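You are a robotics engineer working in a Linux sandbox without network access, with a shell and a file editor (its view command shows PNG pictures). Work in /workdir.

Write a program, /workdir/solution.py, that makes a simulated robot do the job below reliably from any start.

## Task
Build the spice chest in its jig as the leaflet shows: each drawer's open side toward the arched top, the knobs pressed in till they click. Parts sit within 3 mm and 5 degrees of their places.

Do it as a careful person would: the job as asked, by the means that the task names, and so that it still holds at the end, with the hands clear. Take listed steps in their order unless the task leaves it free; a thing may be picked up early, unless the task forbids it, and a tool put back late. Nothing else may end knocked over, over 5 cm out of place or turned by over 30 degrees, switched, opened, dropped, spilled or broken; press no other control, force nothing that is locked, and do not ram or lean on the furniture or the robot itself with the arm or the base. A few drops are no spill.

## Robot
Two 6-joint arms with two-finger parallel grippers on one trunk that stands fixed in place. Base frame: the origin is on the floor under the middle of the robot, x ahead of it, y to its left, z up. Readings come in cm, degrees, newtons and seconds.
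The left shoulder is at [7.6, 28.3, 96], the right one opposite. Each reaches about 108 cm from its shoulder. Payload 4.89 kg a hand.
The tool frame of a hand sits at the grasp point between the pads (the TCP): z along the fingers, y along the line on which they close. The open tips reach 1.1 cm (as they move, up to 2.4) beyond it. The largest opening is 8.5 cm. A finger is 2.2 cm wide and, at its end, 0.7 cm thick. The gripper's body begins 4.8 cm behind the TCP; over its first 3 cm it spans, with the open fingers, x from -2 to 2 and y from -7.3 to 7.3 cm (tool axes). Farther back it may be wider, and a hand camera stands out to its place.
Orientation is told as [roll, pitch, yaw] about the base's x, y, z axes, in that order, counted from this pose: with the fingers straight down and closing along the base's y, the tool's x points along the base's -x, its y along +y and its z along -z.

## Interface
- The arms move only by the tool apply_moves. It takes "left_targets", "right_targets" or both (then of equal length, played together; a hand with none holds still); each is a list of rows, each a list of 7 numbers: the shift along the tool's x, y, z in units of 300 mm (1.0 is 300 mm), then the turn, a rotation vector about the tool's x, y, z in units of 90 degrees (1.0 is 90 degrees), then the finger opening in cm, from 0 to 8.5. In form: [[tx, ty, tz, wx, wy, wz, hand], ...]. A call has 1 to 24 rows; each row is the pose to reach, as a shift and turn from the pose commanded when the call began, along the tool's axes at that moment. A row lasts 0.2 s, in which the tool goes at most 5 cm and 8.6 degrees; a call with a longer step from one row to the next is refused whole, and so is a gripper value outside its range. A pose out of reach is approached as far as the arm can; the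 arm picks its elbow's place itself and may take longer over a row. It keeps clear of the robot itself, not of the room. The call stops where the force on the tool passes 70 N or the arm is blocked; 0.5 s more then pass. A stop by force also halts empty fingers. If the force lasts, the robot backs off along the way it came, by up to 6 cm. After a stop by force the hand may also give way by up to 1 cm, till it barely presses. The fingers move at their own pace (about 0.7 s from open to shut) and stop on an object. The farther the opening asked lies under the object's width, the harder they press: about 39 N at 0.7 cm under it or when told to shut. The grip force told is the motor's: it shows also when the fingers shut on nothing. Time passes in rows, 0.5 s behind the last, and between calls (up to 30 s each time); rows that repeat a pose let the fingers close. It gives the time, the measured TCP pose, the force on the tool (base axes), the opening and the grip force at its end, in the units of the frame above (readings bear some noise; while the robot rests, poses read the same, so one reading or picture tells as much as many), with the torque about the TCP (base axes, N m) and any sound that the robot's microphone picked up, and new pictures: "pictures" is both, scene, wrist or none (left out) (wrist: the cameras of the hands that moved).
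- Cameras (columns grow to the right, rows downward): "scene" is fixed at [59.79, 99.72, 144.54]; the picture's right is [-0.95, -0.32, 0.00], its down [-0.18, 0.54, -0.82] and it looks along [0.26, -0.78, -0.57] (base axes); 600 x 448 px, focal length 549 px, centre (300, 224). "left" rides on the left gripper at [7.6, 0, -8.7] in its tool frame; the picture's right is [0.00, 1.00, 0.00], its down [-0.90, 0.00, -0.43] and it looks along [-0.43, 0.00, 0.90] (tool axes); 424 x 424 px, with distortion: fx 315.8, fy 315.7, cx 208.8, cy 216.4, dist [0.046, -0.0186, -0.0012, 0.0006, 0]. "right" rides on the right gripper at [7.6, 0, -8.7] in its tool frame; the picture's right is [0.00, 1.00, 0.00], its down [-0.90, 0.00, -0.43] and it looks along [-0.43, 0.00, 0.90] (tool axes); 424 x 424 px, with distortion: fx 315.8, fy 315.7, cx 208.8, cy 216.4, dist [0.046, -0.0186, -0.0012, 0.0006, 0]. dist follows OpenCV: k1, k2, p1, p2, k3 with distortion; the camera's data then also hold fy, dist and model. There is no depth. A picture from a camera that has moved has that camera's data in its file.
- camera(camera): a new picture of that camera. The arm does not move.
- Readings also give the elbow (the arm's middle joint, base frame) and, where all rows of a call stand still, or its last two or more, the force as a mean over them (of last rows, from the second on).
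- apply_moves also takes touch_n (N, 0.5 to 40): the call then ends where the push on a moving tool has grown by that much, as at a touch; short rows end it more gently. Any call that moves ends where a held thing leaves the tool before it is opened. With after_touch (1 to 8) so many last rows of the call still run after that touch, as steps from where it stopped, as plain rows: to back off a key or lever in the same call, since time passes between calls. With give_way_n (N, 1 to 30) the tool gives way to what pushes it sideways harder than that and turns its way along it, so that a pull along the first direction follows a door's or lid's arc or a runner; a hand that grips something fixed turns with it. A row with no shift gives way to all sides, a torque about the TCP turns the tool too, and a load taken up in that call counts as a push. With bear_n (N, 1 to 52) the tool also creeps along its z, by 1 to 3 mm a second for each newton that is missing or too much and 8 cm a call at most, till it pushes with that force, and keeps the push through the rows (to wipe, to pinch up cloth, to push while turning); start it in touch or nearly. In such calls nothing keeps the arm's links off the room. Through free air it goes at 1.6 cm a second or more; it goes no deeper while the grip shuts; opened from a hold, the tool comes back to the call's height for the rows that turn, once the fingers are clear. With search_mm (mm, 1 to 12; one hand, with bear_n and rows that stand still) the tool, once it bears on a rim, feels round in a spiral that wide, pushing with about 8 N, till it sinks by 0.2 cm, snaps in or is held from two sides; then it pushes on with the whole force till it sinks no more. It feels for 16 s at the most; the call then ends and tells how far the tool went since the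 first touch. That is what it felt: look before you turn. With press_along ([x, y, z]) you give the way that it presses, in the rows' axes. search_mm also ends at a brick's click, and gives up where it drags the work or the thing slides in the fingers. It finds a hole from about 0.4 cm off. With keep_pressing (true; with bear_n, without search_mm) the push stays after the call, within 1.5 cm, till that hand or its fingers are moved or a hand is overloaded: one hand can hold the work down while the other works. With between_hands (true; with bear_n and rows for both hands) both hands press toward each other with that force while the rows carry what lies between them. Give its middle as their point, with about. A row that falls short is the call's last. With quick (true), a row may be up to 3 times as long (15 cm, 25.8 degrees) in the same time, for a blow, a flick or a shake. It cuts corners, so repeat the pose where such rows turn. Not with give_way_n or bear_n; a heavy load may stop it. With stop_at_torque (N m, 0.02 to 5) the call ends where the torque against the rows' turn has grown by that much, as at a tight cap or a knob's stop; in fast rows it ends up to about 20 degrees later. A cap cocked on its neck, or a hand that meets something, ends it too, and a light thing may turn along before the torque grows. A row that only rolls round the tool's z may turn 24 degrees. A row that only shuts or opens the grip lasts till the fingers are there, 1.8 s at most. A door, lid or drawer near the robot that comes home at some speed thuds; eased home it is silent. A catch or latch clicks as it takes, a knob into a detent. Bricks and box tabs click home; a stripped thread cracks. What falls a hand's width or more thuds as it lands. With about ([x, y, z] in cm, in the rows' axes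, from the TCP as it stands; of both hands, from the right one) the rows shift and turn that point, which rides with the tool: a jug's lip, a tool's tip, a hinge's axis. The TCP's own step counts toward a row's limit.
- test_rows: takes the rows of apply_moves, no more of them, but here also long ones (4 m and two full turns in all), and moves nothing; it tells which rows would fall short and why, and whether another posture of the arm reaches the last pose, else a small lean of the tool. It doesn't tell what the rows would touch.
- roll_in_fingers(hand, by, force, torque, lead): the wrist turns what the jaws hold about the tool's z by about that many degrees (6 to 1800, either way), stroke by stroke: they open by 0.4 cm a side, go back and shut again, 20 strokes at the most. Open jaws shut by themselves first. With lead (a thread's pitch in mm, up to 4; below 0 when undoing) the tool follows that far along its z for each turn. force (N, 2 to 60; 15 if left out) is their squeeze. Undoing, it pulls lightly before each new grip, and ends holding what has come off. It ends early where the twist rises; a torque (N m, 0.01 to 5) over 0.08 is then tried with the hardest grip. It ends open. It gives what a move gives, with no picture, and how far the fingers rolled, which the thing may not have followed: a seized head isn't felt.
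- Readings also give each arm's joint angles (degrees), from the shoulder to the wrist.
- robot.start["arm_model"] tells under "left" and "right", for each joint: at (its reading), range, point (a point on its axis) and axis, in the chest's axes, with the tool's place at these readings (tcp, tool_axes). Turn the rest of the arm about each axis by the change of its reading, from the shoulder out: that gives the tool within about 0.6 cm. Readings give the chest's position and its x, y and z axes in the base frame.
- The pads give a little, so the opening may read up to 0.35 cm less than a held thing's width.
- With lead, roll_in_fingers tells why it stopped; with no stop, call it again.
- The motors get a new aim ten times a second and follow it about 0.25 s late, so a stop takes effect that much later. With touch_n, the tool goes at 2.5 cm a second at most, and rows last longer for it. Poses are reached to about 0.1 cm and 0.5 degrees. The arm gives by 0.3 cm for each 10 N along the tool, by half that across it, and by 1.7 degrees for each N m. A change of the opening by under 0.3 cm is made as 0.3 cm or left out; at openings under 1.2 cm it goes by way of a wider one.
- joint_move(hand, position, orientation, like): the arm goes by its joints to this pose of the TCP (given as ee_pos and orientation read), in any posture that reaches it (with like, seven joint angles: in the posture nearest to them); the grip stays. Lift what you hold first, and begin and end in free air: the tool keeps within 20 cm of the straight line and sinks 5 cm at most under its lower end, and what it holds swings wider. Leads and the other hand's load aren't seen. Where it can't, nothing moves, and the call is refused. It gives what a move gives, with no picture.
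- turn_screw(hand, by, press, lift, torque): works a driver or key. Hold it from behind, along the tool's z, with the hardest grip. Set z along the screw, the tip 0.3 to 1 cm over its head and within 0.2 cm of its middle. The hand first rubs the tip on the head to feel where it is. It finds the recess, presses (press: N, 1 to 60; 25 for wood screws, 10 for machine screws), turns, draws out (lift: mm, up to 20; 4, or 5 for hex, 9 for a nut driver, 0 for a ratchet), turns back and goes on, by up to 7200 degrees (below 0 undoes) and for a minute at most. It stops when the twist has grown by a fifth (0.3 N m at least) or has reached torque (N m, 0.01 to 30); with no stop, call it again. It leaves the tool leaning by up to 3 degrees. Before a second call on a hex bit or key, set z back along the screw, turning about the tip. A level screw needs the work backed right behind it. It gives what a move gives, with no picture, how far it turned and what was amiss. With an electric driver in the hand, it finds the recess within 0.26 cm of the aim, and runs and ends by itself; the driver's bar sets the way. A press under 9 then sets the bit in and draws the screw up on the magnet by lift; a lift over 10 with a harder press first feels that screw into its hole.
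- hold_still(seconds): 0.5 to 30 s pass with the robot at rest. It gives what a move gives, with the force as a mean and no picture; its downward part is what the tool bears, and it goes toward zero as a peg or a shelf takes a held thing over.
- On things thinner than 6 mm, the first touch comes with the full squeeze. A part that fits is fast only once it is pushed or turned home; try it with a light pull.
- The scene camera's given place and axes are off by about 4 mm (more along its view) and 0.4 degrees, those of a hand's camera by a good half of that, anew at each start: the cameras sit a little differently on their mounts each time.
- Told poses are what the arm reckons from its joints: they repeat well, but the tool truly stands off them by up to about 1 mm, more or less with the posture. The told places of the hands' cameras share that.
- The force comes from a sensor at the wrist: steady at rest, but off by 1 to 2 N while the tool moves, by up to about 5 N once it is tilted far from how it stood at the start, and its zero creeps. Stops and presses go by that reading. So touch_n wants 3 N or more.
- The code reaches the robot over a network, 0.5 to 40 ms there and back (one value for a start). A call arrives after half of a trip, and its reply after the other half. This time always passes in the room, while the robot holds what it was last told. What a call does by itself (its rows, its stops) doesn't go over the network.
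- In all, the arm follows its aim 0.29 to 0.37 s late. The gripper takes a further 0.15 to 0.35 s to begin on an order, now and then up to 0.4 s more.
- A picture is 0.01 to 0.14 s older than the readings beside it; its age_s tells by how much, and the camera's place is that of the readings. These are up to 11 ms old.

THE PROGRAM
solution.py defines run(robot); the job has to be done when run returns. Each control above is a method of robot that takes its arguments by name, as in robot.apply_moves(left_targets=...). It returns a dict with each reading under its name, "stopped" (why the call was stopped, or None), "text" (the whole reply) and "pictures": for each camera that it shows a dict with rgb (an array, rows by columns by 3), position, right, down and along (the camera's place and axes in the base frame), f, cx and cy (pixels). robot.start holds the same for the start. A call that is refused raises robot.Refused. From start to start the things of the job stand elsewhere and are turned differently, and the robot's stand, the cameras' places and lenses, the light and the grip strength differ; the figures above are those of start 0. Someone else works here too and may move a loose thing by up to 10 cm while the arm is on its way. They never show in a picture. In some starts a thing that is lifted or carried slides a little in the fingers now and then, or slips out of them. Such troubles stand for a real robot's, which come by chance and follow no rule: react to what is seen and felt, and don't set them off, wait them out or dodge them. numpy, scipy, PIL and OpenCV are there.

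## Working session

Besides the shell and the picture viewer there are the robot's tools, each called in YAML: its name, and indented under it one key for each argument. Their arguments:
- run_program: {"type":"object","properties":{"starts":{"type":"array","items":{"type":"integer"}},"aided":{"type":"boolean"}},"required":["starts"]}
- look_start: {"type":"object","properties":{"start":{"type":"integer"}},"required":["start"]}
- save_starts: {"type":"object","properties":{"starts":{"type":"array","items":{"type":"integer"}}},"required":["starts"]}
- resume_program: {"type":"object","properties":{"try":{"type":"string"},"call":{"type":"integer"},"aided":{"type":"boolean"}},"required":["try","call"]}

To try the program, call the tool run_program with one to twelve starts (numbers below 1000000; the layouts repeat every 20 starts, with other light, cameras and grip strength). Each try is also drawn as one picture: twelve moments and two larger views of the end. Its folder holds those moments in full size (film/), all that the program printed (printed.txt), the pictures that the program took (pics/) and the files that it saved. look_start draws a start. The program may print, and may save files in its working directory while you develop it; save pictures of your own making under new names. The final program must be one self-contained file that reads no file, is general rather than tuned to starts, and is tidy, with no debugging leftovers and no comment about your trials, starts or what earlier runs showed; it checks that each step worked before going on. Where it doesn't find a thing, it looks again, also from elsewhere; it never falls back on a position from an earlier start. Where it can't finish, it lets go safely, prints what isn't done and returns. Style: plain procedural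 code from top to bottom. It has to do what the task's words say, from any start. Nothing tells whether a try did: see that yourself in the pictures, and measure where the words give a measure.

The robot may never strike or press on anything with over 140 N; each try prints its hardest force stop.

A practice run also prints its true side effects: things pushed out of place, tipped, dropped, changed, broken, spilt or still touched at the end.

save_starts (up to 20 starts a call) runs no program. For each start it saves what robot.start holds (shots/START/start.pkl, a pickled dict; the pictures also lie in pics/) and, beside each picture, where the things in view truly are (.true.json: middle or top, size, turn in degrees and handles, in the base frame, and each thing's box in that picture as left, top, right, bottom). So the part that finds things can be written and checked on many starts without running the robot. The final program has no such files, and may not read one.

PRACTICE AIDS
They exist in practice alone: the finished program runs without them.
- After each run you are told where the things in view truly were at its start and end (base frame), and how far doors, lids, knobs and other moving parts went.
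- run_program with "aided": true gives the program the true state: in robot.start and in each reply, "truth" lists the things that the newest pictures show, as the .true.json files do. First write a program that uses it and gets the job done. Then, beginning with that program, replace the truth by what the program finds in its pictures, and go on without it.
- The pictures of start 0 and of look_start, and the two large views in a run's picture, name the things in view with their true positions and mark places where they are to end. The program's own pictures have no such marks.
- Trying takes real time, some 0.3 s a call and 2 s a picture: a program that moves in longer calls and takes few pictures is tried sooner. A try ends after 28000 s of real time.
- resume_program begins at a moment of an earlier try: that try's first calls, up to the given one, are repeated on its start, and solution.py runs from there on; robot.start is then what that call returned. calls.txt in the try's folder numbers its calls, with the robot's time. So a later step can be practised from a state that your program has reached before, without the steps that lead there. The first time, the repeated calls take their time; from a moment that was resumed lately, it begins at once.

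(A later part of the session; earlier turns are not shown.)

```bash
cd /workdir/dev; cat p5_plan.py p6_survey.py
```

```text
# ---------------------------------------------------------------- keeping clear

def hand_balls(width):
    """Balls (x, y, z, radius) that wrap the gripper, in its own axes."""
    tip, pad = tip_reach(width), width / 2
    finger = [(x, pad + 0.35, tip - 0.35, 0.35) for x in (-0.7, 0, 0.7)]
    finger += [(x, pad + 0.65, tip - back, 0.65) for x in (-0.5, 0.5) for back in (1.2, 2.0, 2.8, 3.6)]
    finger += [(x, pad + 1.6, tip - 5.2, 1.5) for x in (-0.6, 0.6)]
    finger += [(0, (pad + 2.3) * (1 - part) + 6.0 * part, (tip - 5.2) * (1 - part) - 8.0 * part, 1.7) for part in (0.3, 0.65, 1)]
    balls = finger + [(x, -y, z, r) for x, y, z, r in finger] + [(0, y, -7.0, 2.4) for y in (-2.5, 0, 2.5)]
    balls += [(x, y, -11.4, 2.0) for x, y, _ in circle(0, 0, 0, 2.3, 6)]
    balls += [(8.2, 0, -10.0, 2.4), (5.5, 0, -11.5, 1.3), (-4.4, 0, -9.6, 2.3), (-4.4, 0, -11.5, 2.3)]
    return np.array(balls + [(0, 0, z, 4.6) for z in (-14.5, -18.0, -21.0, -24.2, -27.0)])


def arm_balls(hand, tool, width, least_bend=0.0):
    joints = joints_of(hand, tool, least_bend)
    if joints is None:
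        return None
    knee, end, first, wrist = arm_points(hand, joints)[1]
    links = [knee + (end - knee) * part for part in np.linspace(0, 1, 9)]
    links += [end + (first - end) * part for part in (-0.15, 0.35, 0.7)]
    links += [first + (wrist - first) * part for part in (-0.3, 0.1, 0.5)]
    balls = hand_balls(width)
    return np.vstack([np.c_[carry(tool, balls[:, :3]), balls[:, 3]], np.c_[links, np.full(len(links), 5.2)]])


def hull_of(thing):
    return thing["pose"] @ thing["hull"][0], thing["hull"][1]


def obstacles(hand, skip=(), booked=()):
    """What this arm has to keep clear of: boxes, and the other arm as it stands and in the booked poses."""
    skip = [*skip, S["held"][hand]]
    boxes = [b for name, b in S["fixtures"].items() if not any(name == s for s in skip if isinstance(s, str))]
    boxes += [hull_of(thing) for thing in S["things"] if not any(thing is s for s in skip)]
    other = [arm_balls(OTHER[hand], pose, S["grip"][OTHER[hand]]) for pose in (S["command"][OTHER[hand]], *booked)]
    other = np.vstack([balls for balls in other if balls is not None] + [[0, 0, -100, 0]])
    return np.array([inverse(pose) for pose, _ in boxes]), np.array([half for _, half in boxes]), other


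def box_gaps(points, backs, halves):
    """The distance of each point from the nearest box, negative inside it."""
    over = np.abs(points @ backs[:, :3, :3].transpose(0, 2, 1) + backs[:, None, :3, 3]) - halves[:, None]
    return (np.linalg.norm(np.maximum(over, 0), axis=2) + np.minimum(over.max(2), 0)).min(0)


def clearance(hand, tool, width, room, load=None, least_bend=0.0, ignore_other=False):
    """The arm's least distance from anything in this pose; far below zero where it is out of reach."""
    balls = arm_balls(hand, tool, width, least_bend)
    if balls is None:
        return -99.0
    if load is not None:
        balls = np.vstack([balls, np.c_[carry(tool, load), np.full(len(load), 0.8)]])
    backs, halves, other = room
    least = (box_gaps(balls[:, :3], backs, halves) - balls[:, 3]).min()
    if not ignore_other:
        gaps = np.linalg.norm(balls[:, None, :3] - other[:, :3], axis=2) - balls[:, 3:] - other[:, 3]
        least = min(least, gaps.min() - 2.5)
    return least


def load_points(hand):
    """Points over what the hand holds, in the tool's axes."""
    part = S["held"][hand]
    if part is None:
        return None
    middle, half = part["hull"]
    grid = itertools.product(*[np.linspace(-h, h, max(2, int(h * 1.2) + 1)) for h in half])
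    return carry(inverse(part["grasp"]) @ middle, list(grid))


def drawn_back(hand, pose, height):
    """The pose raised by that much, and brought in toward the shoulder as far as the reach demands."""
    inward = unit((S["shoulder"][hand] - pose[:3, 3]) * (1, 1, 0))
    for back in np.arange(0, 12.0, 0.2):
        raised = shift(*(inward * back + height * Z)) @ pose
        if joints_of(hand, raised, 10.0) is not None:
            return raised
    return pose


def way_to(hand, goal):
    start, room, load, width = S["command"][hand], obstacles(hand), load_points(hand), S["grip"][hand]
    need = min(0.5, *(clearance(hand, pose, width, room, load) - 0.05 for pose in (start, goal)))
    if clearance(hand, goal, width, room, load) < -0.3:
        return None
    top = max(start[2, 3], goal[2, 3])
    routes = [[]]
    for height in (0, 3, 7, 12, 18, 25):
        ups = [drawn_back(hand, pose, top + height - pose[2, 3]) for pose in (start, goal)]
        routes += [ups[:1], ups[1:], ups]
    routes += [[drawn_back(hand, start, height), rest_pose(hand, 62.0, 35.0), drawn_back(hand, goal, height)] for height in (6, 14)]
    for route in routes:
        stops = [start] + [pose for pose in route if min(apart(pose, start)[0], apart(pose, goal)[0]) > 0.5] + [goal]
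        legs = [sweep(hand, a, b) for a, b in zip(stops, stops[1:])]
        if all(leg is not None for leg in legs):
            poses = sum(legs, [])
            if all(clearance(hand, pose, width, room, load) >= need for pose in poses):
                return poses
    return None


def rest_pose(hand, x=52.0, y=50.0):
    return shift(x, -INWARD[hand] * y, 104.0) @ DOWN


def travel(hand, goal):
    """Brings the hand to the pose through free air; the other arm gives way if it has to."""
    way = way_to(hand, goal)
    if way is None and S["held"][OTHER[hand]] is None:
        retreat = way_to(OTHER[hand], rest_pose(OTHER[hand]))
        if retreat is not None:
            settle(OTHER[hand], retreat)
            way = way_to(hand, goal)
    if way is None:
        raise Trouble(f"the {hand} arm has no free way")
    stopped = settle(hand, way)
    if stopped or apart(tool_pose(hand), goal)[0] > 1.0:
        raise Trouble(f"the {hand} arm stopped on its way: {stopped}")


# ---------------------------------------------------------------- looking

LENS = shift(7.55, 0.0, -8.73) @ turn(Y, -25.47) @ turn(Z, 90.0)


def look(name):
    picture = S["robot"].camera(camera=name)["pictures"][name]
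    view = make_view(name, picture)
    for hand in OTHER:
        view["blockers"] += hand_boxes(tool_pose(hand), opening(hand))
    keep(view, picture)  #DBG
    return view


def eye_pose(target, distance, yaw, tilt, roll=0.0):
    """The tool pose whose camera looks at the target, leaning from straight down by tilt toward yaw."""
    stance = turn(Z, yaw) @ turn(X, roll) @ turn(Y, 25.47 - tilt) @ DOWN
    camera = stance @ LENS
    return shift(*(np.asarray(target) - camera[:3, 2] * distance - camera[:3, 3])) @ stance


def look_at(hand, target, distance, yaws, tilts, rolls=(0,), booked=()):
    """A picture of the target from the first of these viewpoints that the arm can take, or None."""
    room = obstacles(hand, booked=booked)
    for further, roll, tilt, yaw in itertools.product((0, 4, 9), rolls, tilts, yaws):
        tool = eye_pose(target, distance + further, yaw, tilt, roll)
        if clearance(hand, tool, S["grip"][hand], room, None, 20.0, not booked) > 1.0:
            try:
                travel(hand, tool)
            except Trouble:
                continue
            return look(hand)
    return None


def bearing(hand, point):
    """The direction from the shoulder to a point."""
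    way = np.asarray(point)[:2] - S["shoulder"][hand][:2]
    return np.degrees(np.arctan2(way[1], way[0]))


# ---------------------------------------------------------------- finding the jig, the rack and the leaflet

BENCH = 74.0
MAP_STEP, MAP_X, MAP_Y = 0.25, (54.0, 122.0), (-72.0, 76.0)


def map_points(height):
    xs, ys = np.arange(*MAP_X, MAP_STEP), np.arange(*MAP_Y, MAP_STEP)
    return np.stack([*np.meshgrid(xs, ys, indexing="ij"), np.full((len(xs), len(ys)), height)], -1)


def visible(view, points):
    pixels = project(view, points)
    camera = camera_pose(view)
    inside = np.all((pixels > 2) & (pixels < np.array(view["rgb"].shape[1::-1]) - 3), -1)
    inside &= (points - camera[:3, 3]) @ camera[:3, 2] > 2.0
    inside[inside] = ~hidden(camera[:3, 3], points[inside], view["blockers"], 0.15)
    return inside, pixels


def tints(view):
    """The picture's colours as multiples of the bench top's colour."""
    if "tints" not in view:
        rgb = cv2.GaussianBlur(view["rgb"], (0, 0), 0.7) + 4.0
        coarse = rgb[::4, ::4].reshape(-1, 3)
        rows, columns = np.mgrid[0:rgb.shape[0]:4, 0:rgb.shape[1]:4]
        spots = on_level(view, np.c_[columns.ravel(), rows.ravel()], BENCH)
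        plain = (spots[:, 0] > 60) & (spots[:, 0] < 118) & (coarse[:, 1] > 75)
        plain &= (coarse[:, 0] < coarse[:, 1] * 1.02) & (coarse[:, 0] < coarse[:, 2] * 1.1)
        if plain.sum() > 600:
            S["bench colour", view["name"]] = np.median(coarse[plain], 0)
        view["tints"] = rgb / S.get(("bench colour", view["name"]), np.array([150.0, 160.0, 160.0]))
    return view["tints"]


def is_wood(view):
    tint = tints(view)
    return (tint[..., 0] > 1.55 * tint[..., 1]) & (tint[..., 0] > 0.95)


def level_map(views, masks, height):
    """How much the pictures agree that a level plane shows a colour: from -1 to 1, and 0 where unseen."""
    points = map_points(height)
    total, count = np.zeros(points.shape[:2], np.float32), np.zeros(points.shape[:2], np.float32)
    for view, mask in zip(views, masks):
        seen, pixels = visible(view, points)
        total += seen * (2 * sample(mask.astype(np.float32), pixels) - 1).astype(np.float32)
        count += seen
    return total / np.maximum(count, 1)


def best_match(level, pattern, reach, yaws):
    """The place and turn at which a pattern (a function of x and y) agrees best with a level map."""
    steps = np.arange(-reach, reach + 0.01, MAP_STEP)
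    grid = np.stack(np.meshgrid(steps, steps, indexing="ij"), -1)
    best = (-1.0, None)
    for yaw in yaws:
        local = grid @ turn(Z, yaw)[:2, :2]
        kernel = pattern(local[..., 0], local[..., 1]).astype(np.float32)
        _, score, _, (j, i) = cv2.minMaxLoc(cv2.filter2D(level, -1, kernel / np.abs(kernel).sum(), borderType=cv2.BORDER_CONSTANT))
        if score > best[0]:
            best = score, shift(MAP_X[0] + i * MAP_STEP, MAP_Y[0] + j * MAP_STEP) @ turn(Z, yaw)
    return best


def back_pattern(x, y):
    inside = ((np.abs(x) < 7.9) & (np.abs(y) < 12.95)) | (((x - 7.9) / 4.2) ** 2 + (y / 8.0) ** 2 < 1)
    return np.where(inside, 1.0, -2.0 * ((np.abs(x - 1) < 11.5) & (np.abs(y) < 15.0)))


def rack_pattern(x, y):
    pattern = np.zeros_like(x)
    for slot, kind in enumerate(RACK_ORDER):
        off, beyond = np.abs(x - (slot - 3) * RACK_PITCH), np.abs(y) - BOARDS[kind][0]
        pattern += np.where((off < 0.5) & (beyond < 0), 1.0, -0.4 * ((off < RACK_PITCH / 2) & (beyond < 3)))
    return pattern


def find_jig_and_rack():
    """Looks over the bench from above till both show."""
    views = []
    for y, yaw in ((8, -15), (38, 0), (-12, -30), (55, 10), (22, 30)):
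        view = look_at("left", (85.0, y, 78.0), 46.0, (yaw,), (25, 35, 45))
        views += [view] if view else []
        if len(views) < 2:
            continue
        masks = [is_wood(view) for view in views]
        jig_score, jig = best_match(level_map(views, masks, BENCH + BACK_TOP), back_pattern, 19.0, range(-180, 180, 4))
        level = level_map(views, masks, BENCH + RACK_FLOOR + 7.4)
        level[np.linalg.norm(map_points(0)[..., :2] - jig[:2, 3], axis=2) < 14] = 0
        rack_score, rack = best_match(level, rack_pattern, 20.0, range(-90, 90, 2))
        dbg("survey", jig_score, jig[:2, 3], heading(jig), rack_score, rack[:2, 3], heading(rack))  #DBG
        if jig_score > 0.6 and rack_score > 0.35:
            return views, lifted(jig, BENCH + BACK_TOP), lifted(rack, BENCH)
    raise Trouble("the jig and the rack were not found")


def find_leaflet(views, jig):
    """The leaflet leans back behind the jig; it stands where its outline best parts white from darker."""
    lean = shift(z=1.3) @ turn(Y, -60.0)
    edges = rim(carry(lean, oblong(0, 29.6, -20.8, 20.8, 0)), lean[:3, 2], BRIGHT, BRIGHT, 1.0)
    inward = np.cross(edges[::2, 6:9], edges[::2, 3:6])
    ring = np.stack([edges[::2, :3] + 0.9 * inward, edges[::2, :3] - 0.9 * inward])
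    poses = np.array([lifted(jig, -BACK_TOP) @ shift(x, y) @ turn(Z, yaw) for x in np.arange(12, 29, 1.2)
                      for y in np.arange(-20, 20.1, 1.5) for yaw in range(-15, 16, 3)])
    points = np.einsum("nij,spj->nspi", poses[:, :3, :3], ring) + poses[:, None, None, :3, 3]
    scores = np.zeros(len(poses))
    for view in views:
        tint = tints(view)
        white = np.clip((tint.min(2) - 1.0) * 8, 0, 1) * (tint[..., 0] < 1.3 * tint[..., 2])
        seen, pixels = visible(view, points)
        shade = sample(white.astype(np.float32), pixels)
        scores += (seen.all(1) * (1.3 * shade[:, 0] - shade[:, 1] - 0.3)).sum(1)
    sheet = {"pose": poses[np.argmax(scores)], "edges": edges, "boxes": [], "spread": spread(1.5, 1.5, 0.3, 0.1, 0.5, 3.0)}
    fit(views, [sheet], (8, 6, 4, 3, 2), loose=1.0)
    dbg("leaflet", (inverse(jig) @ sheet["pose"])[:3, 3], heading(sheet["pose"]), scores.max(), sheet["score"])  #DBG
    if sheet["score"] < 0.5:
        return False
    S["fixtures"]["leaflet"] = box((-1.6, -21.5, -9.0), (30.2, 21.5, 0.3), sheet["pose"] @ lean)
    S["fixtures"]["stand"] = box((-0.5, -21.5, 0), (24.0, 21.5, 1.5), sheet["pose"])
    return True


def calibrate(hand, back, views):
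    """Learns how a hand's camera truly sits, from the back board seen with the wrist turned several ways."""
    middle = back["pose"][:3, 3]
    toward = bearing(hand, middle)
    for turned, distance in ((-85, 28), (-30, 24), (25, 30), (85, 28)):
        view = look_at(hand, middle, distance, (toward + turned,), (25, 35, 45, 55), (0, 20 * np.sign(-turned), 35 * np.sign(-turned)))
        views += [view] if view else []
    fit(views, [back], (12, 10, 8, 6, 5, 4, 3, 2, 2, 1.5), mounts=tuple(sorted({view["name"] for view in views})))
    dbg("calibrate", hand, len(views), back["pose"][:3, 3], rotvec(back["pose"]), back["score"], S["mount"][hand][:3, 3], rotvec(S["mount"][hand]))  #DBG
    return back["score"] > 0.8


def stand_boards(views, rack):
    """Fits the boards to the rack's pictures, each with its slots toward the side that fits better."""
    boards = [board(kind, rack @ shift((slot - 3) * RACK_PITCH, 0, RACK_FLOOR + BOARDS[kind][2]) @ turn(Z, 90))
              for slot, kind in enumerate(RACK_ORDER)]
    fit(views, boards, (6, 4, 3, 2))
    for part in boards:
        if part["kind"] in ("side", "end"):
            others = [dict(other, edges=[]) for other in boards if other is not part]
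            trials = [board(part["kind"], part["pose"] @ turn(Z, flip)) for flip in (0, 180)]
            for trial in trials:
                fit(views, [trial] + others, (3, 2, 1.5))
            across = (np.abs(part["edges"][:, 3]) < 0.5) & (np.abs(part["edges"][:, 0]) < BOARDS[part["kind"]][0] - 0.3)
            dbg("facing", part["kind"], [(share(t["hits"][across]), t["hits"][across, 1].sum()) for t in trials])  #DBG
            part.update(max(trials, key=lambda trial: share(trial["hits"][across])))
    fit(views, boards, (3, 2, 1.5))
    dbg("boards", np.array([b["score"] for b in boards]))  #DBG
    return boards


def survey():
    S["fixtures"].update(bench=box((59.5, -130, 0), (200, 130, BENCH)), unseen=box((59.5, -130, 0), (200, 130, BENCH + 11)),
                         leaflet=box((0, -130, -60), (32, 130, 0), shift(96, 0, BENCH) @ turn(Y, -60)))
    views, jig, rack = find_jig_and_rack()
    back = back_board(jig)
    back["spread"] = spread(1.0, 1.0, 0.001, 0.02, 0.02, 3.0)
    fit(views, [back], (8, 6, 4, 3), loose=3.0)
    S["fixtures"].update(unseen=box((59.5, -130, 0), (200, 130, BENCH + 9)),
                         jig=box((-10.6, -16.0, -BACK_TOP), (12.5, 16.0, -1.5), back["pose"]),
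                         back=box((-9.4, -14.4, -BACK_TOP), (12.2, 14.4, 0), back["pose"]))
    fronts = []
    for y in (0, 12, -12):
        front = look_at("left", carry(back["pose"], (24, y, 8)), 52.0, (0, -20), (48,))
        fronts += [front] if front else []
        if find_leaflet(views + fronts, back["pose"]):
            break
    for view in views:
        view["nudge"] = np.eye(4)
    for hand in ("left", "right"):
        if not calibrate(hand, back, views) and not calibrate(hand, back, views):
            raise Trouble("the cameras do not agree on the back board")
    travel("right", rest_pose("right"))
    back["spread"] = spread(0.01, 0.01, 0.01, 0.01, 0.01, 0.03)
    S["back"] = back
    middle = carry(rack, (0, 0, 8))
    views = [look_at("left", middle, 30.0, (heading(rack) + turned,), (25, 35), (0, -np.sign(turned) * 15)) for turned in (-90, 0)]
    boards = stand_boards([view for view in views if view], rack)
    if min(part["score"] for part in boards) < 0.6:
        raise Trouble("the boards in the rack were not made out")
    S["things"] += boards
    rack[:2, 3] = boards[3]["pose"][:2, 3]
    S["fixtures"]["rack"] = box((-14.2, -5.2, 0), (14.2, 5.2, RACK_HEIGHT), rack)
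```

```bash
cd /workdir/dev; cat p7_boards.py dbg.py ex6.py
```

```text
# ---------------------------------------------------------------- taking parts and setting them in

# The leaflet's boards in its order: kind, and x, y and heading in the back board's axes.
FRAME = {"left side": ("side", 0, SIDE_Y + 0.015, 180), "right side": ("side", 0, -SIDE_Y - 0.015, 0),
         "top end board": ("end", END_X, 0, 90), "bottom end board": ("end", -END_X, 0, -90),
         "shelf": ("shelf", 0, 0, 90), "left divider": ("divider", 0, DIVIDER_Y, 0), "right divider": ("divider", 0, -DIVIDER_Y, 0)}
IN_HAND = spread(0.5, 0.15, 0.5, 0.1, 3.0, 0.2)


def footprint(part, pose):
    half = np.abs(pose[:2, :3]) @ part["hull"][1]
    return pose[:2, 3] - half, pose[:2, 3] + half


def seat_of(part, place):
    """Where the part belongs, given how the boards that guide it truly stand; place is in the back board's axes."""
    low, high = footprint(part, place)
    rows, wants = list(np.diag([0.3, 0.3, 3.0])), [0.0] * 3
    for other in S["placed"].values():
        other_low, other_high = footprint(other, other["place"])
        a, b = np.maximum(low - 0.25, other_low), np.minimum(high + 0.25, other_high)
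        if other["kind"] in BOARDS and np.all(a < b):
            for point in (0.8 * a + 0.2 * b, 0.2 * a + 0.8 * b):
                moved = carry(inverse(S["back"]["pose"]) @ other["pose"] @ inverse(other["place"]), (*point, CHEST_HEIGHT))
                x, y = point - place[:2, 3]
                weight = 1 / np.maximum(b - a, 0.5)
                rows += [weight[0] * np.array([1, 0, -y]), weight[1] * np.array([0, 1, x])]
                wants += list(weight * (moved[:2] - point))
    x, y, yaw = np.linalg.lstsq(np.array(rows), wants, rcond=None)[0]
    return S["back"]["pose"] @ shift(x, y) @ place @ turn(Z, np.degrees(yaw))


def with_part(room, part, pose):
    middle, half = part["hull"]
    return np.vstack([room[0], [inverse(pose @ middle)]]), np.vstack([room[1], half]), room[2]


def board_grasp(part, seat):
    """The least awkward hold on a board's top edge that suits both the rack and its seat."""
    room = obstacles("left", [part, "unseen"])
    at_rack, at_seat = with_part(room, part, part["pose"]), with_part(room, part, seat)
    offsets = {"divider": (2.85, -2.85), "side": (0, 2.9, -2.9)}.get(part["kind"], (0, 1.8, -1.8, 6, -6, 8, -8))
    options = [(abs(tilt) / 12 + abs(offset) / 3 + 1.5 * (1 - depth) + abs(lean), tilt, offset, depth, flip, lean)
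               for tilt in range(-48, 49, 4) for offset in offsets
               for depth in (1.0, 0.3, -0.4) for flip in (0, 180) for lean in (0, 2, 4, 5, 6, 7, 8, 9, 10)]
    away = np.sign(part["pose"][:3, 1] @ (part["pose"][:3, 3] - S["shoulder"]["left"]))
    slot = shift(z=4.5)
    for _, tilt, offset, depth, flip, lean in sorted(options):
        grasp = shift(offset, 0, -depth) @ turn(Y, tilt) @ turn(Z, flip) @ DOWN
        tool = part["pose"] @ inverse(slot) @ turn(X, away * lean) @ slot @ grasp
        if joints_of("left", tool, 13.0) is not None and joints_of("left", lifted(seat @ grasp, 10.0), 15.0) is not None and all(
                clearance("left", pose, width, space, ignore_other=True) > 0.15 - 0.02 * lean
                for pose, width, space in ((tool, 2.4 + 0.04 * lean, at_rack), (seat @ grasp, 2.2, at_seat), (lifted(seat @ grasp, 10.0), 1.0, room))):
            dbg("grasp", part["kind"], "tilt", tilt, "offset", offset, "depth", depth, "flip", flip, "lean", lean)  #DBG
            return grasp, inverse(part["pose"]) @ tool, 2.4 + 0.04 * lean
    raise Trouble("no hold on the board suits both its ends of the way")


def take_board(part, seat):
    grasp, approach, width = board_grasp(part, seat)
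    set_grip("left", width)
    travel("left", drawn_back("left", part["pose"] @ approach, 6.0))
    racked = [thing for thing in S["things"] if thing["kind"] in BOARDS and "place" not in thing]
    for thing in racked:
        thing["spread"] = spread(0.1, 0.1, 0.02, 0.2, 0.2, 0.5)
    before = part["pose"]  #DBG
    fit([look("left")], racked, (6, 4, 3, 2), loose=0.1)
    dbg("before pick", part["score"], part["seen"], untwist(inverse(before) @ part["pose"]))  #DBG
    if part["score"] < 0.5:
        raise Trouble("the board is not where it was")
    tool = part["pose"] @ approach
    way = line(S["command"]["left"], lifted(tool, 3.9), 1.0) + line(lifted(tool, 3.9), tool, 0.5)
    if settle("left", way, touch_n=8.0):
        raise Trouble("the fingers met something on their way down")
    width = set_grip("left", 0.0)
    dbg("gripped", width, force("left"), torque("left"))  #DBG
    if abs(width - 2 * BOARDS[part["kind"]][1] + 0.1) > 0.4:
        raise Trouble("the fingers did not close on the board")
    part["grasp"] = grasp
    S["held"]["left"] = part
    out = tool @ shift(*(2.0 * grasp[2, :3]))
    stopped = settle("left", line(tool, out, 0.4) + line(out, drawn_back("left", out, 8.0), 1.5), touch_n=15.0)
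    dbg("lifted", stopped, opening("left"), force("left"), torque("left"))  #DBG


def measure_held(hand, part, views, reaches):
    """Fits the held part and the chest to the same pictures, and learns how the part sits in the fingers."""
    closing = part["grasp"][:3, 1]
    square = turn(np.degrees(np.cross(closing, np.round(closing))))
    part["grasp"][:3, :3] = square[:3, :3] @ part["grasp"][:3, :3]
    part["pose"] = tool_pose(hand) @ inverse(part["grasp"])
    before = part["pose"]  #DBG
    fit(views, [part, S["back"], *S["placed"].values()], reaches)
    part["grasp"] = inverse(part["pose"]) @ tool_pose(hand)
    step = inverse(before) @ part["pose"]  #DBG
    dbg("held", part["score"], part["seen"], step[:3, 3], rotvec(step), [b["score"] for b in (S["back"], *S["placed"].values())])  #DBG


def set_in(hand, part, place, entry, yaws):
    """Lowers the held part into its place, whose guides begin that far above the seat."""
    watcher = OTHER[hand]
    seat = seat_of(part, place)
    travel(hand, lifted(seat, entry + 2.4) @ part["grasp"])
    target = lifted(seat, entry - 2 * part["hull"][1][2] + 1.0)[:3, 3]
    watched = look_at(watcher, target, 28.0, yaws, (50, 42, 58), booked=[lifted(seat, z) @ part["grasp"] for z in (0, entry)])
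    measure_held(hand, part, [look(hand)] + ([watched] if watched else []), (12, 9, 6, 4, 3, 2))
    for attempt, (dx, dy) in enumerate([(0, 0), (0, 0), (0.05, 0), (-0.05, 0), (0, 0.05), (0, -0.05)]):
        hover = lifted(seat_of(part, place), entry + 0.7) @ part["grasp"]
        settle(hand, line(S["command"][hand], hover, 0.5))
        free, free_torque = force(hand), torque(hand)
        measure_held(hand, part, [look(hand)] + ([look(watcher)] if watched else []), (5, 3, 2, 1.5))
        seat = seat_of(part, place)
        miss = inverse(lifted(seat, entry + 0.7)) @ part["pose"]  #DBG
        dbg("aim off", miss[:3, 3], rotvec(miss), "seat", (inverse(S["back"]["pose"]) @ seat)[:3, 3])  #DBG
        tool = seat @ shift(dx, dy) @ part["grasp"]
        way = [lifted(tool, entry + z) for z in (0.5, 0.3, 0.15, 0, -0.1, -0.2, -0.3, -0.4, -0.5, -0.5, -0.5, -0.5)]
        stopped = play(hand, way, touch_n=12.0)
        miss = inverse(lifted(seat, entry - 0.5)) @ part["pose"]  #DBG
        dbg("probe", attempt, stopped, force(hand) - free, torque(hand) - free_torque, miss[:3, 3], rotvec(miss))  #DBG
        if not stopped and (force(hand) - free)[2] < 4.0:
            way = line(way[-1], lifted(tool, 0.2), 0.35) + [lifted(tool, z) for z in (0.1, 0, 0, 0, 0)]
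            stopped = play(hand, way, touch_n=8.0)
            dbg("down", stopped, (inverse(seat) @ part["pose"])[:3, 3], force(hand) - free, torque(hand) - free_torque)  #DBG
            if part["pose"][2, 3] - seat[2, 3] < 0.15:
                return watched
        settle(hand, line(S["command"][hand], lifted(tool, entry + 1.2), 0.5))
    raise Trouble("the part does not go in")


def place_board(name):
    kind, x, y, yaw = FRAME[name]
    places = [shift(x, y, CHEST_HEIGHT) @ turn(Z, yaw + flip) for flip in ((0,) if kind in ("side", "end") else (0, 180))]
    racked = [thing for thing in S["things"] if thing["kind"] == kind and "place" not in thing]
    part, place = min(itertools.product(racked, places), key=lambda pair: abs(wrap(heading(S["back"]["pose"] @ pair[1]) - heading(pair[0]["pose"]))))
    take_board(part, seat_of(part, place))
    part.update(board(kind, part["pose"], EITHER), spread=IN_HAND)
    along = heading(S["back"]["pose"])
    watched = set_in("left", part, place, 0.7 if kind == "side" else CHEST_HEIGHT, along + np.array((65, 50, 80, 35) if yaw % 180 == 0 else (10, 25, 40)))
    set_grip("left", 2.2)
    S["held"]["left"] = None
    part.update(place=place, spread=SEATED)
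    S["placed"][name] = part
    settle("left", line(S["command"]["left"], lifted(S["command"]["left"], 5.0), 1.0))
    fit([look("left")] + ([look("right")] if watched else []), [S["back"], *S["placed"].values()], (4, 3, 2, 1.5))
    miss = inverse(S["back"]["pose"] @ place) @ part["pose"]  #DBG
    dbg("PLACED", name, part["score"], miss[:3, 3], rotvec(miss))  #DBG
import pickle, time
np.set_printoptions(precision=2,suppress=True,linewidth=200)
_n=[0]
_log=open('log.txt','w')
def dbg(*a):
    def f(x):
        if isinstance(x,(float,np.floating)): return f'{x:.2f}'
        if isinstance(x,(list,tuple)): return '('+' '.join(map(f,x))+')'
        return str(x)
    print(f"{S['reading']['time']:.0f}s p{_n[0]}",*map(f,a),flush=True,file=_log)
def keep(view,picture):
    _n[0]+=1
    p=dict(picture); p['hand']=view['name']; p['tools']={k:tool_pose(k) for k in OTHER}; p['open']={k:opening(k) for k in OTHER}
    p['mount']=dict(S['mount']); p['things']=[(t['kind'],t['pose']) for t in S['things']]; p['back']=S['back']['pose'] if 'back' in S else None
    pickle.dump(p,open(f'v{_n[0]:03d}.pkl','wb')); view['n']=_n[0]
def checkpoint(name):
    pickle.dump({k:v for k,v in S.items() if k not in('robot','reading')},open(f'state_{name}.pkl','wb'))
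    dbg('CHECKPOINT',name)
def restore(robot,f):
    S.update(pickle.load(open(f,'rb'))); S['robot']=robot; S['reading']=robot.start
def run(robot):
    begin(robot)
    survey()
    checkpoint('survey')
    del S["fixtures"]["unseen"]
    for name in FRAME:
        place_board(name)
    checkpoint('frame')
```

```bash
cd /workdir; cat dev/off.py dev/sim.py dev/show.py dev/over.py; for s in 23 27; do echo == $s; cut -c1-220 runs/014_start$s/log.txt | tail -n 45; cat runs/014_start$s/printed.txt | tail -8; done
```

```text
import pickle,glob,sys,os
exec(open('/workdir/dev/p1_core.py').read()); exec(open('/workdir/dev/p2_vision.py').read())
np.set_printoptions(precision=3,suppress=True,linewidth=160)
S['mount']={k:np.eye(4) for k in('left','right','scene')}
def load(f):
    p=pickle.load(open(f,'rb')); v=make_view(p['hand'],p); v['p']=p; v['file']=os.path.basename(f); return v
def ortho(v,frame,w,h,res):
    xs=np.arange(w,-w,-res); ys=np.arange(h,-h,-res)
    P=np.stack([*np.meshgrid(xs,ys,indexing='ij'),np.zeros((len(xs),len(ys)))],-1)
    return sample(v['rgb'],project(v,carry(frame,P)))
def save(im,f='/tmp/a.png'): cv2.imwrite(f,np.clip(im,0,255).astype(np.uint8)[:,:,::-1])
exec(open('/workdir/dev/p3_fit.py').read())
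_load=load
def load(f):
    v=_load(f); p=v['p']
    for h in OTHER: v['blockers']+=hand_boxes(p['tools'][h],p['open'][h])
    return v
def draw(v,bodies,scale=2,reach=2):
    im=cv2.resize(v['rgb'],None,fx=scale,fy=scale,interpolation=cv2.INTER_CUBIC)
    for b in bodies:
        if not len(b['edges']): continue
        idx,t,a,w=find_edges(v,b,[o for o in bodies if o is not b],reach)
        if not len(idx): continue
        px=project(v,carry(b['pose'],b['edges'][idx,:3])); m=np.abs(((t-px)*a).sum(1))
        for q,mm,ww in zip(px,m,w):
            cv2.circle(im,tuple(np.round(((q+.5)*scale-.5)*16).astype(int)),16,(0,255,0) if mm<.8 and ww>.1 else (0,0,255),-1,cv2.LINE_AA,4)
    return im[::-1,::-1] if v['name']!='scene' else im
def grid(ims,cols,f='/tmp/a.png'):
    ims=list(ims)
    while len(ims)%cols: ims.append(np.zeros_like(ims[0]))
    save(np.vstack([np.hstack(ims[i:i+cols]) for i in range(0,len(ims),cols)]),f)
def edge_stats(views,body,others,groups,reach=2):
    """mean outward offset (cm) of the found edges for each group of outline rows"""
    acc={}
    for v in views:
        idx,t,a,w=find_edges(v,body,others,reach)
        if not len(idx): continue
        P=carry(body['pose'],body['edges'][idx,:3]); px=project(v,P)
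        inn=np.cross(body['edges'][idx,6:9],body['edges'][idx,3:6])@body['pose'][:3,:3].T
        g=((project(v,P+0.01*inn)-px)*a).sum(1)*100
        m=((t-px)*a).sum(1)
        for i,mm,gg,ww in zip(idx,m,g,w):
            if ww>.3: acc.setdefault(groups[i],[]).append((mm,gg))
    out={}
    for k,l in acc.items():
        l=np.array(l); out[k]=(-np.median(l[:,0]/l[:,1]),len(l),np.std(l[:,0]))
    return out
def dimfit(views,bodies,reaches,mounts,loose=0.3,intr=False,gs=0.2):
    """like fit, with a free outward offset per edge group (body['groups']), optional height offset ('hgroups') and lens"""
    keys=sorted({g for b in bodies for g in b['groups'] if g}|{g for b in bodies for g in b.get('hgroups',[]) if g})
    tot=np.zeros(len(keys))
    blocks=[(b,'pose',b['pose'],b['spread']) for b in bodies]+[(v,'nudge',np.eye(4),loose*spread(.1,.1,.1,.15,.15,.15)) for v in views]+[(S['mount'],n,np.eye(4),spread(.25,.25,.3,.3,.3,.3)) for n in mounts]
    nb=6*len(blocks); N=nb+len(keys)+4*len(mounts); it=np.zeros(4*len(mounts))
    for b in bodies:
        G=np.zeros((len(b['edges']),3,len(keys)))
        for i,g in enumerate(b['groups']):
            if g: G[i,:,keys.index(g)]+=np.cross(b['edges'][i,3:6],b['edges'][i,6:9])
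        for i,g in enumerate(b.get('hgroups',[])):
            if g: G[i,:,keys.index(g)]+=b['edges'][i,6:9]
        b['G']=G
    for reach in reaches:
        found=[(v,b,find_edges(view,body,[o for o in bodies if o is not body],reach)) for v,view in enumerate(views) for b,body in enumerate(bodies) if len(body['edges'])]
        for _ in range(3):
            w=np.concatenate([b[3]**-2 for b in blocks]+[np.full(len(keys),gs**-2.)]+[np.array([3,3,3,.03])**-2.*(1 if intr else 1e8)]*len(mounts))
            M=np.diag(w); pull=-w*np.concatenate([untwist(inverse(f)@o[k]) for o,k,f,_ in blocks]+[tot,it]); ms=[]
            for v,b,(index,targets,across,weight) in found:
                if not len(index): continue
                view,body=views[v],bodies[b]
                rel=inverse(camera_pose(view))@body['pose']; own=body['edges'][index,:3]; local=carry(rel,own); px=to_pixels(view,local)
                miss=((targets-px)*across).sum(1)
                g=np.stack([((to_pixels(view,local+1e-3*e)-px)*across).sum(1)*1e3 for e in np.eye(3)],1); t=g@rel[:3,:3]
                J=np.zeros((len(index),N)); bc=-np.c_[g,np.cross(local,g)]
                J[:,6*b:6*b+6]=np.c_[t,np.cross(own,t)]; k=len(bodies)+v; J[:,6*k:6*k+6]=bc
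                if view['name'] in mounts:
                    m=mounts.index(view['name']); k=len(bodies)+len(views)+m; J[:,6*k:6*k+6]=bc
                    xy=local[:,:2]/local[:,2:]; o=nb+len(keys)+4*m
                    J[:,o]=(xy*across).sum(1); J[:,o+1:o+3]=across; J[:,o+3]=316*(xy*across).sum(1)*(xy**2).sum(1)
                J[:,nb:nb+len(keys)]=np.einsum('ni,nik->nk',t,body['G'][index])
                tr=2*weight/(1+(miss/max(.35,.3*reach))**2)**2/max(1,reach/2)**2
                M+=J.T@(J*tr[:,None]); pull+=J.T@(miss*tr); ms.append(miss[weight>.3])
            d=np.linalg.solve(M,pull)
            for (o,k,_,_),s in zip(blocks,d[:nb].reshape(-1,6)): o[k]=o[k]@twist(s)
            dk=d[nb:nb+len(keys)]; tot+=dk
            for b in bodies: b['edges'][:,:3]+=b['G']@dk
            di=d[nb+len(keys):]; it+=di
            for view in views:
                if view['name'] in mounts:
                    a=di[4*mounts.index(view['name']):][:4]; view['lens']+=np.array([[a[0],0,a[1]],[0,a[0],a[2]],[0,0,0]]); view['dist'][0]+=a[3]
    sd=np.sqrt(np.diag(np.linalg.inv(M))); ms=np.concatenate(ms)
    print('mad px',np.median(np.abs(ms))*1.48,'inl',np.mean(np.abs(ms)<.8),'intr',it,sd[nb+len(keys):])
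    print('  '.join(f'{k}:{tot[i]:+.3f}({sd[nb+i]:.3f})' for i,k in enumerate(keys)))
    for m,h in enumerate(mounts):
        k=6*(len(bodies)+len(views)+m); print(h,S['mount'][h][:3,3],rotvec(S['mount'][h]),'sd',sd[k:k+3],np.degrees(sd[k+3:k+6]))
    n=np.array([np.r_[v['nudge'][:3,3],rotvec(v['nudge'])] for v in views]); print('nudge rms',np.sqrt((n**2).mean(0)))
def mount0():
    S['mount']['left']=shift(.191,-.238,.075)@turn(np.array([-.056,.293,-.292])); S['mount']['right']=shift(-.009,.044,.298)@turn(np.array([-.095,.449,-.357]))
def gridlines(im,n):
    im=im.copy()
    for i in range(0,im.shape[0],n): im[i,::6]=255
    for i in range(0,im.shape[1],n): im[::6,i]=255
    return im
def tri(obs):
    A=np.zeros((3,3)); b=np.zeros(3)
    for v,px in obs:
        d=unit(rays(v,[px])[0]); P=np.eye(3)-np.outer(d,d); A+=P; b+=P@camera_pose(v)[:3,3]
    return np.linalg.solve(A,b)
def startview(s,c):
    st=pickle.load(open(f'/workdir/shots/{s}/start.pkl','rb')); return make_view(c,st['pictures'][c])
exec(open('/workdir/dev/p4_parts.py').read())
# offline world from the truth files
exec(open('/workdir/dev/off.py').read())
for f in sorted(glob.glob('/workdir/dev/p[5-9]_*.py')): exec(open(f).read())
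import json,time,types
def dbg(*a): pass
def truth(s):
    T={}
    for f in glob.glob(f'/workdir/shots/{s}/pics/*.true.json'):
        for t in json.load(open(f))['things']: T[(t['name'],tuple(t['centre']))]=t
    return list(T.values())
def world(s,jy,leaf=(20,0)):
    st=pickle.load(open(f'/workdir/shots/{s}/start.pkl','rb'))
    begin(types.SimpleNamespace(start=st))
    S['command']['right']=rest_pose('right')
    back=back_board(shift(85,jy,BENCH+BACK_TOP)); S['back']=back
    K={'divider':'divider','side board':'side','end board':'end','notched shelf board':'shelf'}
    for t in truth(s):
        c=t['centre']
        if t['name'] in K: S['things'].append(board(K[t['name']],shift(c[0],c[1],t['foot_top_z'][1])@turn(Z,t['yaw'])))
        if t['name']=='spice drawer': S['things'].append(drawer(shift(c[0],c[1],81.2)@turn(Z,t['yaw'])))
    S['fixtures'].update(bench=box((59.5,-130,0),(200,130,BENCH)),jig=box((-10.6,-16,-BACK_TOP),(12.5,16,-1.5),back['pose']),back=box((-9.4,-14.4,-BACK_TOP),(12.2,14.4,0),back['pose']),
       leaflet=box((-1.6,-21.5,-9),(30.2,21.5,.3),shift(85+leaf[0],jy+leaf[1],75.3)@turn(Y,-60)))
def jig_y(s):
    v=startview(s,'scene'); S.setdefault('mount',{}); 
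    m=is_wood(v)
    sc,j=best_match(level_map([v],[m],76.3),back_pattern,19.0,(0,))
    return j[1,3]
# usage: show.py rundir scale cols n1 n2 ...   (overlay of the state saved with the *next* picture is not available; uses own state)
exec(open('/workdir/dev/off.py').read())
d=sys.argv[1]; sc=float(sys.argv[2]); cols=int(sys.argv[3]); ims=[]
for n in sys.argv[4:]:
    v=load(f'{d}/v{int(n):03d}.pkl')
    ims.append(cv2.resize(v['rgb'],None,fx=sc,fy=sc,interpolation=cv2.INTER_CUBIC)[::-1,::-1])
grid(ims,cols)
# over.py rundir scale cols n... : overlay of the things as believed when the picture after n was taken (held part moved back)
exec(open('/workdir/dev/off.py').read())
def bodies_of(v):
    out=[back_board(v['p']['back'])] if v['p']['back'] is not None else []
    for k,p in v['p']['things']:
        out.append(board(k,p,EITHER) if k in BOARDS else globals()[k](p))
    return out
if __name__=='__main__':
    d=sys.argv[1]; sc=float(sys.argv[2]); cols=int(sys.argv[3]); ims=[]
    for n in sys.argv[4:]:
        v=load(f'{d}/v{int(n):03d}.pkl'); S['mount']=v['p']['mount']
        ims.append(draw(v,bodies_of(v),sc))
    grid(ims,cols)
== 23
94s p16 held 0.75 390.00 [ 0.08  0.08 -0.  ] [-0.04 -0.28 -0.02] (0.82)
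96s p18 held 0.82 391.00 [-0.02  0.01 -0.01] [ 0.01 -0.06 -0.03] (0.77)
96s p18 aim off [-0.06  0.04 -0.05] [-0.2  -0.24  0.13] seat [ 0.   11.66  7.2 ]
99s p18 probe 0 None [-0.16 -0.16  0.24] [ 0.   -0.02 -0.01] [-0.07  0.04  0.06] [-0.2  -0.24  0.13]
101s p18 down None [-0.07  0.06 -0.01] [ 0.07 -0.04  0.16] [0.04 0.   0.  ]
105s p20 PLACED left side 0.82 [-0.05  0.03 -0.01] [ 0.22 -0.12  0.06]
105s p20 grasp side tilt -16 offset 0 depth 1.00 flip 0 lean 0
111s p21 before pick 0.88 145.00 [-0.03  0.02  0.01 -0.    0.    0.  ]
116s p21 gripped 1.00 [ 0.74 -0.9   0.88] [ 0.19  0.08 -0.02]
120s p21 lifted stopped in row 10 (left hand): the held thing left the tool; the commanded pose is now the measured one 0.00 [ 0.5 -1.1  0.3] [ 0.18  0.07 -0.03]
134s p23 held 0.18 249.00 [-0.24 -0.03 -0.14] [ 0.   -0.65  0.07] (0.91 0.59)
136s p25 held 0.31 251.00 [ 0.09 -0.04 -0.06] [0.   0.13 0.13] (0.91 0.66)
136s p25 aim off [ 0.06 -0.05 -0.08] [-0.18  0.07 -0.08] seat [  0.   -11.67   7.2 ]
139s p25 probe 0 None [0.39 0.25 0.06] [-0.05  0.07 -0.01] [0.04 0.04 0.02] [-0.18  0.07 -0.08]
141s p25 down None [0.06 0.05 0.02] [ 0.14 -0.09  0.12] [-0.02  0.07  0.  ]
145s p27 PLACED right side 0.19 [0.05 0.25 0.03] [-0.17  0.09 -0.07]
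145s p27 grasp end tilt 16 offset 6 depth 1.00 flip 0 lean 0
151s p28 before pick 0.94 157.00 [ 0.01  0.02  0.01  0.   -0.   -0.  ]
157s p28 gripped 1.00 [ 0.79 -0.68  1.09] [ 0.13  0.12 -0.03]
162s p28 lifted None 1.00 [ 0.68 -0.87 -0.74] [ 0.21  0.12 -0.04]
169s p30 held 0.90 356.00 [-0.04 -0.01 -0.07] [-0.1   0.21 -0.09] (0.92 0.91 0.25)
171s p32 held 0.92 381.00 [-0.01  0.03 -0.01] [-0.08  0.02 -0.07] (0.72 0.87 0.25)
171s p32 aim off [-0.03  0.03  0.03] [ 0.1   0.32 -0.08] seat [5.85 0.08 7.2 ]
174s p32 probe 0 None [ 0.   -0.23  3.37] [ 0.17 -0.05 -0.01] [0.06 0.07 0.16] [ 0.01 -0.18 -0.15]
177s p32 down stopped in row 10 (left hand): the force on the tool changed by as much as was asked; the commanded pose now lies on the row's line, as far along as the tool got [-0.07  0.1   4.49] [ 0.82 -1.92  2.24] [-0.
181s p34 held 0.20 379.00 [-0.   -0.   -0.03] [-0.01 -0.08 -0.23] (0.13 0.16 0.27)
181s p34 aim off [ 0.03 -0.09  0.  ] [ 0.08 -0.16  0.18] seat [5.84 0.09 7.2 ]
184s p34 probe 1 None [ 0.14 -0.21  2.97] [ 0.12 -0.03  0.  ] [ 0.07 -0.06  0.03] [ 0.08 -0.46  0.19]
186s p34 down stopped in row 6 (left hand): the force on the tool changed by as much as was asked; the commanded pose now lies on the row's line, as far along as the tool got [0.11 0.02 5.86] [ 0.14 -0.43  2.91] [ 0.01 -
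190s p36 held 0.15 379.00 [ 0.04 -0.03  0.01] [-0.01  0.03 -0.04] (0.19 0.25 0.27)
190s p36 aim off [ 0.03 -0.08 -0.05] [-0.02 -0.04  0.39] seat [5.83 0.07 7.2 ]
193s p36 probe 2 None [ 0.07 -0.34  0.21] [0.08 0.   0.  ] [ 0.03 -0.03 -0.02] [-0.02 -0.14 -0.11]
195s p36 down stopped in row 6 (left hand): the force on the tool changed by as much as was asked; the commanded pose now lies on the row's line, as far along as the tool got [-0.01 -0.05  5.83] [ 0.06 -0.4   1.4 ] [-0.1
198s p38 held 0.15 391.00 [ 0.06 -0.02  0.02] [-0.    0.1   0.01] (0.15 0.27 0.26)
198s p38 aim off [ 0.12 -0.01 -0.01] [-0.01 -0.04  0.13] seat [5.81 0.04 7.2 ]
201s p38 probe 3 None [0.25 0.   0.12] [-0.02  0.05 -0.02] [-0.04  0.01 -0.01] [-0.01 -0.04  0.13]
203s p38 down stopped in row 6 (left hand): the force on the tool changed by as much as was asked; the commanded pose now lies on the row's line, as far along as the tool got [-0.05 -0.    5.81] [ 0.19 -0.19  1.56] [-0.0
207s p40 held 0.15 389.00 [ 0.07 -0.02  0.03] [0.   0.07 0.1 ] (0.16 0.32 0.26)
207s p40 aim off [ 0.06 -0.03 -0.03] [ 0.47 -0.26  0.29] seat [5.81 0.03 7.2 ]
210s p40 probe 4 None [-0.46  0.05  0.09] [-0.05 -0.02  0.02] [ 0.05  0.04 -0.05] [ 0.09 -0.16 -0.1 ]
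212s p40 down stopped in row 6 (left hand): the force on the tool changed by as much as was asked; the commanded pose now lies on the row's line, as far along as the tool got [0.03 0.04 5.83] [-0.15 -0.05  1.79] [-0.08 -
215s p42 held 0.16 389.00 [ 0.03 -0.02  0.05] [0.   0.09 0.01] (0.23 0.30 0.28)
215s p42 aim off [-0.01  0.05  0.02] [-0.01 -0.27 -0.07] seat [5.82 0.02 7.2 ]
219s p42 probe 5 None [ 0.19 -0.11  0.1 ] [0.05 0.05 0.  ] [-0.01  0.01 -0.04] [-0.01 -0.27 -0.07]
220s p42 down stopped in row 6 (left hand): the force on the tool changed by as much as was asked; the commanded pose now lies on the row's line, as far along as the tool got [ 0.   -0.01  5.87] [-0.18 -0.08  1.68] [-0.0
  File "solution.py", line 1030, in run
    place_board(name)
    ~~~~~~~~~~~^^^^^^
  File "solution.py", line 995, in place_board
    watched = set_in("left", part, place, 0.7 if kind == "side" else CHEST_HEIGHT, along + np.array((65, 50, 80, 35) if yaw % 180 == 0 else (10, 25, 40)))
  File "solution.py", line 984, in set_in
    raise Trouble("the part does not go in")
<run_path>.Trouble: the part does not go in
== 27
174s p34 aim off [-0.08 -0.16  0.01] [-0.3   0.03  0.  ] seat [5.78 0.06 7.2 ]
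177s p34 probe 0 None [0.75 0.14 0.83] [ 0.01 -0.04 -0.02] [-0.02 -0.09  0.13] [-0.4   0.03  0.  ]
179s p34 down stopped in row 8 (left hand): the force on the tool changed by as much as was asked; the commanded pose now lies on the row's line, as far along as the tool got [ 0.   -0.11  5.12] [-1.3   0.2  -1.99] [-0.0
183s p36 held 0.17 429.00 [-0.03 -0.01 -0.04] [-0.    0.12  0.03] (0.59 0.19 0.98)
183s p36 aim off [-0.07 -0.    0.06] [-0.1   0.14 -0.07] seat [5.78 0.1  7.2 ]
187s p36 probe 1 None [ 2.19 -0.07  2.24] [ 0.04  0.1  -0.04] [-0.02 -0.02  0.21] [0.2  0.04 0.23]
189s p36 down stopped in row 9 (left hand): the force on the tool changed by as much as was asked; the commanded pose now lies on the row's line, as far along as the tool got [-0.01 -0.1   4.94] [1.51 0.55 0.52] [-0.07  
194s p38 held 0.15 430.00 [ 0.1  -0.01 -0.05] [-0.    0.06  0.11] (0.39 0.22 0.95)
194s p38 aim off [ 0.06 -0.01  0.06] [0.1  0.   0.03] seat [5.77 0.1  7.2 ]
198s p38 probe 2 None [1.25 0.47 0.86] [ 0.   -0.02 -0.02] [ 0.08 -0.05  0.16] [-0.1   0.    0.03]
200s p38 down stopped in row 8 (left hand): the held thing left the tool; the commanded pose is now the measured one [0.07 0.13 4.22] [-3.28  0.12 -1.18] [-0.08  0.21  0.1 ]
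204s p40 held 0.09 406.00 [-0.03  0.01 -0.  ] [-0.   -0.21  0.03] (0.40 0.28 0.96)
204s p40 aim off [-0.12  0.12  0.03] [-0.2  -0.2  -0.33] seat [5.76 0.13 7.2 ]
207s p40 probe 3 None [-0.31  0.01  0.23] [ 0.01 -0.08 -0.01] [-0.06  0.03  0.04] [-0.1   0.1  -0.02]
213s p40 down None [-0.07  0.06  0.03] [-0.12  0.06  0.62] [-0.01 -0.02  0.01]
217s p42 PLACED top end board 0.08 [0.01 0.11 0.02] [0.05 0.1  0.42]
217s p42 grasp end tilt 0 offset 0 depth 1.00 flip 0 lean 0
226s p43 before pick 1.00 169.00 [-0.06  0.07 -0.    0.   -0.   -0.  ]
231s p43 gripped 1.00 [-0.01 -0.05  0.41] [-0.02 -0.03 -0.01]
237s p43 lifted None 1.00 [-0.25  0.07 -1.52] [-0.03  0.03 -0.02]
250s p45 held 0.79 312.00 [ 0.14 -0.01 -0.58] [-0.03 -0.13  0.  ] (0.44 0.45 0.82 0.05)
252s p47 held 0.77 323.00 [-0.01  0.   -0.  ] [-0.03 -0.01 -0.01] (0.49 0.43 0.72 0.12)
252s p47 aim off [-0.08 -0.07  0.  ] [-0.14 -0.16  0.04] seat [-5.78  0.18  7.2 ]
256s p47 probe 0 None [-0.1   0.12  2.58] [-0.2   0.05  0.02] [ 0.   -0.04  0.1 ] [ 0.06 -0.26  0.04]
259s p47 down stopped in row 13 (left hand): the force on the tool changed by as much as was asked; the commanded pose now lies on the row's line, as far along as the tool got [ 0.03 -0.05  3.26] [ 0.45 -0.3   2.46] [-0.
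264s p49 held 0.12 323.00 [-0.01  0.02 -0.04] [ 0.   -0.53 -0.1 ] (0.44 0.32 0.81 0.12)
264s p49 aim off [ 0.02  0.13 -0.07] [-0.1  -0.28 -0.05] seat [-5.79  0.19  7.2 ]
267s p49 probe 1 None [-0.43 -0.23  0.18] [ 0.05 -0.05  0.  ] [-0.04  0.04 -0.01] [ 0.1   0.22 -0.05]
270s p49 down stopped in row 13 (left hand): the force on the tool changed by as much as was asked; the commanded pose now lies on the row's line, as far along as the tool got [ 0.02 -0.01  3.35] [-0.09 -0.79  2.29] [ 0.
275s p51 held 0.12 323.00 [0.02 0.01 0.01] [ 0.   -0.79 -0.15] (0.41 0.34 0.75 0.11)
275s p51 aim off [0.01 0.08 0.02] [-0.6  -0.47 -0.03] seat [-5.8   0.19  7.2 ]
278s p51 probe 2 None [-0.14 -0.04 -0.14] [0.   0.02 0.01] [ 0.07  0.03 -0.  ] [-0.    0.43  0.05]
281s p51 down stopped in row 13 (left hand): the force on the tool changed by as much as was asked; the commanded pose now lies on the row's line, as far along as the tool got [0.14 0.04 3.35] [-0.71 -0.25  2.25] [-0.06 
286s p53 held 0.14 325.00 [-0.03  0.02 -0.01] [ 0.   -0.85 -0.1 ] (0.47 0.41 0.76 0.12)
286s p53 aim off [-0.02 -0.01 -0.01] [-0.1  -0.32  0.01] seat [-5.78  0.18  7.2 ]
289s p53 probe 3 None [0.24 0.17 0.23] [-0.02 -0.01 -0.01] [-0.15 -0.02  0.05] [0.2  0.08 0.  ]
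293s p53 down stopped in row 13 (left hand): the force on the tool changed by as much as was asked; the commanded pose now lies on the row's line, as far along as the tool got [0.02 0.03 3.32] [-0.48 -1.07  2.55] [ 0.02 
299s p55 held 0.13 321.00 [ 0.02 -0.02  0.03] [ 0.   -1.09 -0.08] (0.46 0.33 0.79 0.12)
299s p55 aim off [-0.07 -0.07 -0.  ] [-0.3  -0.71 -0.17] seat [-5.77  0.19  7.2 ]
302s p55 probe 4 None [-0.47 -0.4   0.05] [ 0.02 -0.07  0.01] [-0.03  0.05 -0.04] [-0.3   0.39 -0.17]
305s p55 down stopped in row 13 (left hand): the force on the tool changed by as much as was asked; the commanded pose now lies on the row's line, as far along as the tool got [0.03 0.07 3.32] [-0.61 -0.65  1.88] [-0.06 
310s p57 held 0.11 325.00 [-0.01  0.01  0.03] [ 0.   -0.46 -0.02] (0.43 0.33 0.81 0.11)
310s p57 aim off [-0.02  0.03  0.  ] [ 0.1  -0.16  0.42] seat [-5.79  0.2   7.2 ]
313s p57 probe 5 None [ 0.16 -0.6   0.55] [0.08 0.02 0.  ] [ 0.01 -0.07  0.04] [-0.3   0.14 -0.15]
317s p57 down stopped in row 13 (left hand): the force on the tool changed by as much as was asked; the commanded pose now lies on the row's line, as far along as the tool got [ 0.05 -0.04  3.37] [ 0.   -1.06  2.8 ] [ 0.
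  File "solution.py", line 1030, in run
    place_board(name)
    ~~~~~~~~~~~^^^^^^
  File "solution.py", line 995, in place_board
    watched = set_in("left", part, place, 0.7 if kind == "side" else CHEST_HEIGHT, along + np.array((65, 50, 80, 35) if yaw % 180 == 0 else (10, 25, 40)))
  File "solution.py", line 984, in set_in
    raise Trouble("the part does not go in")
<run_path>.Trouble: the part does not go in
```

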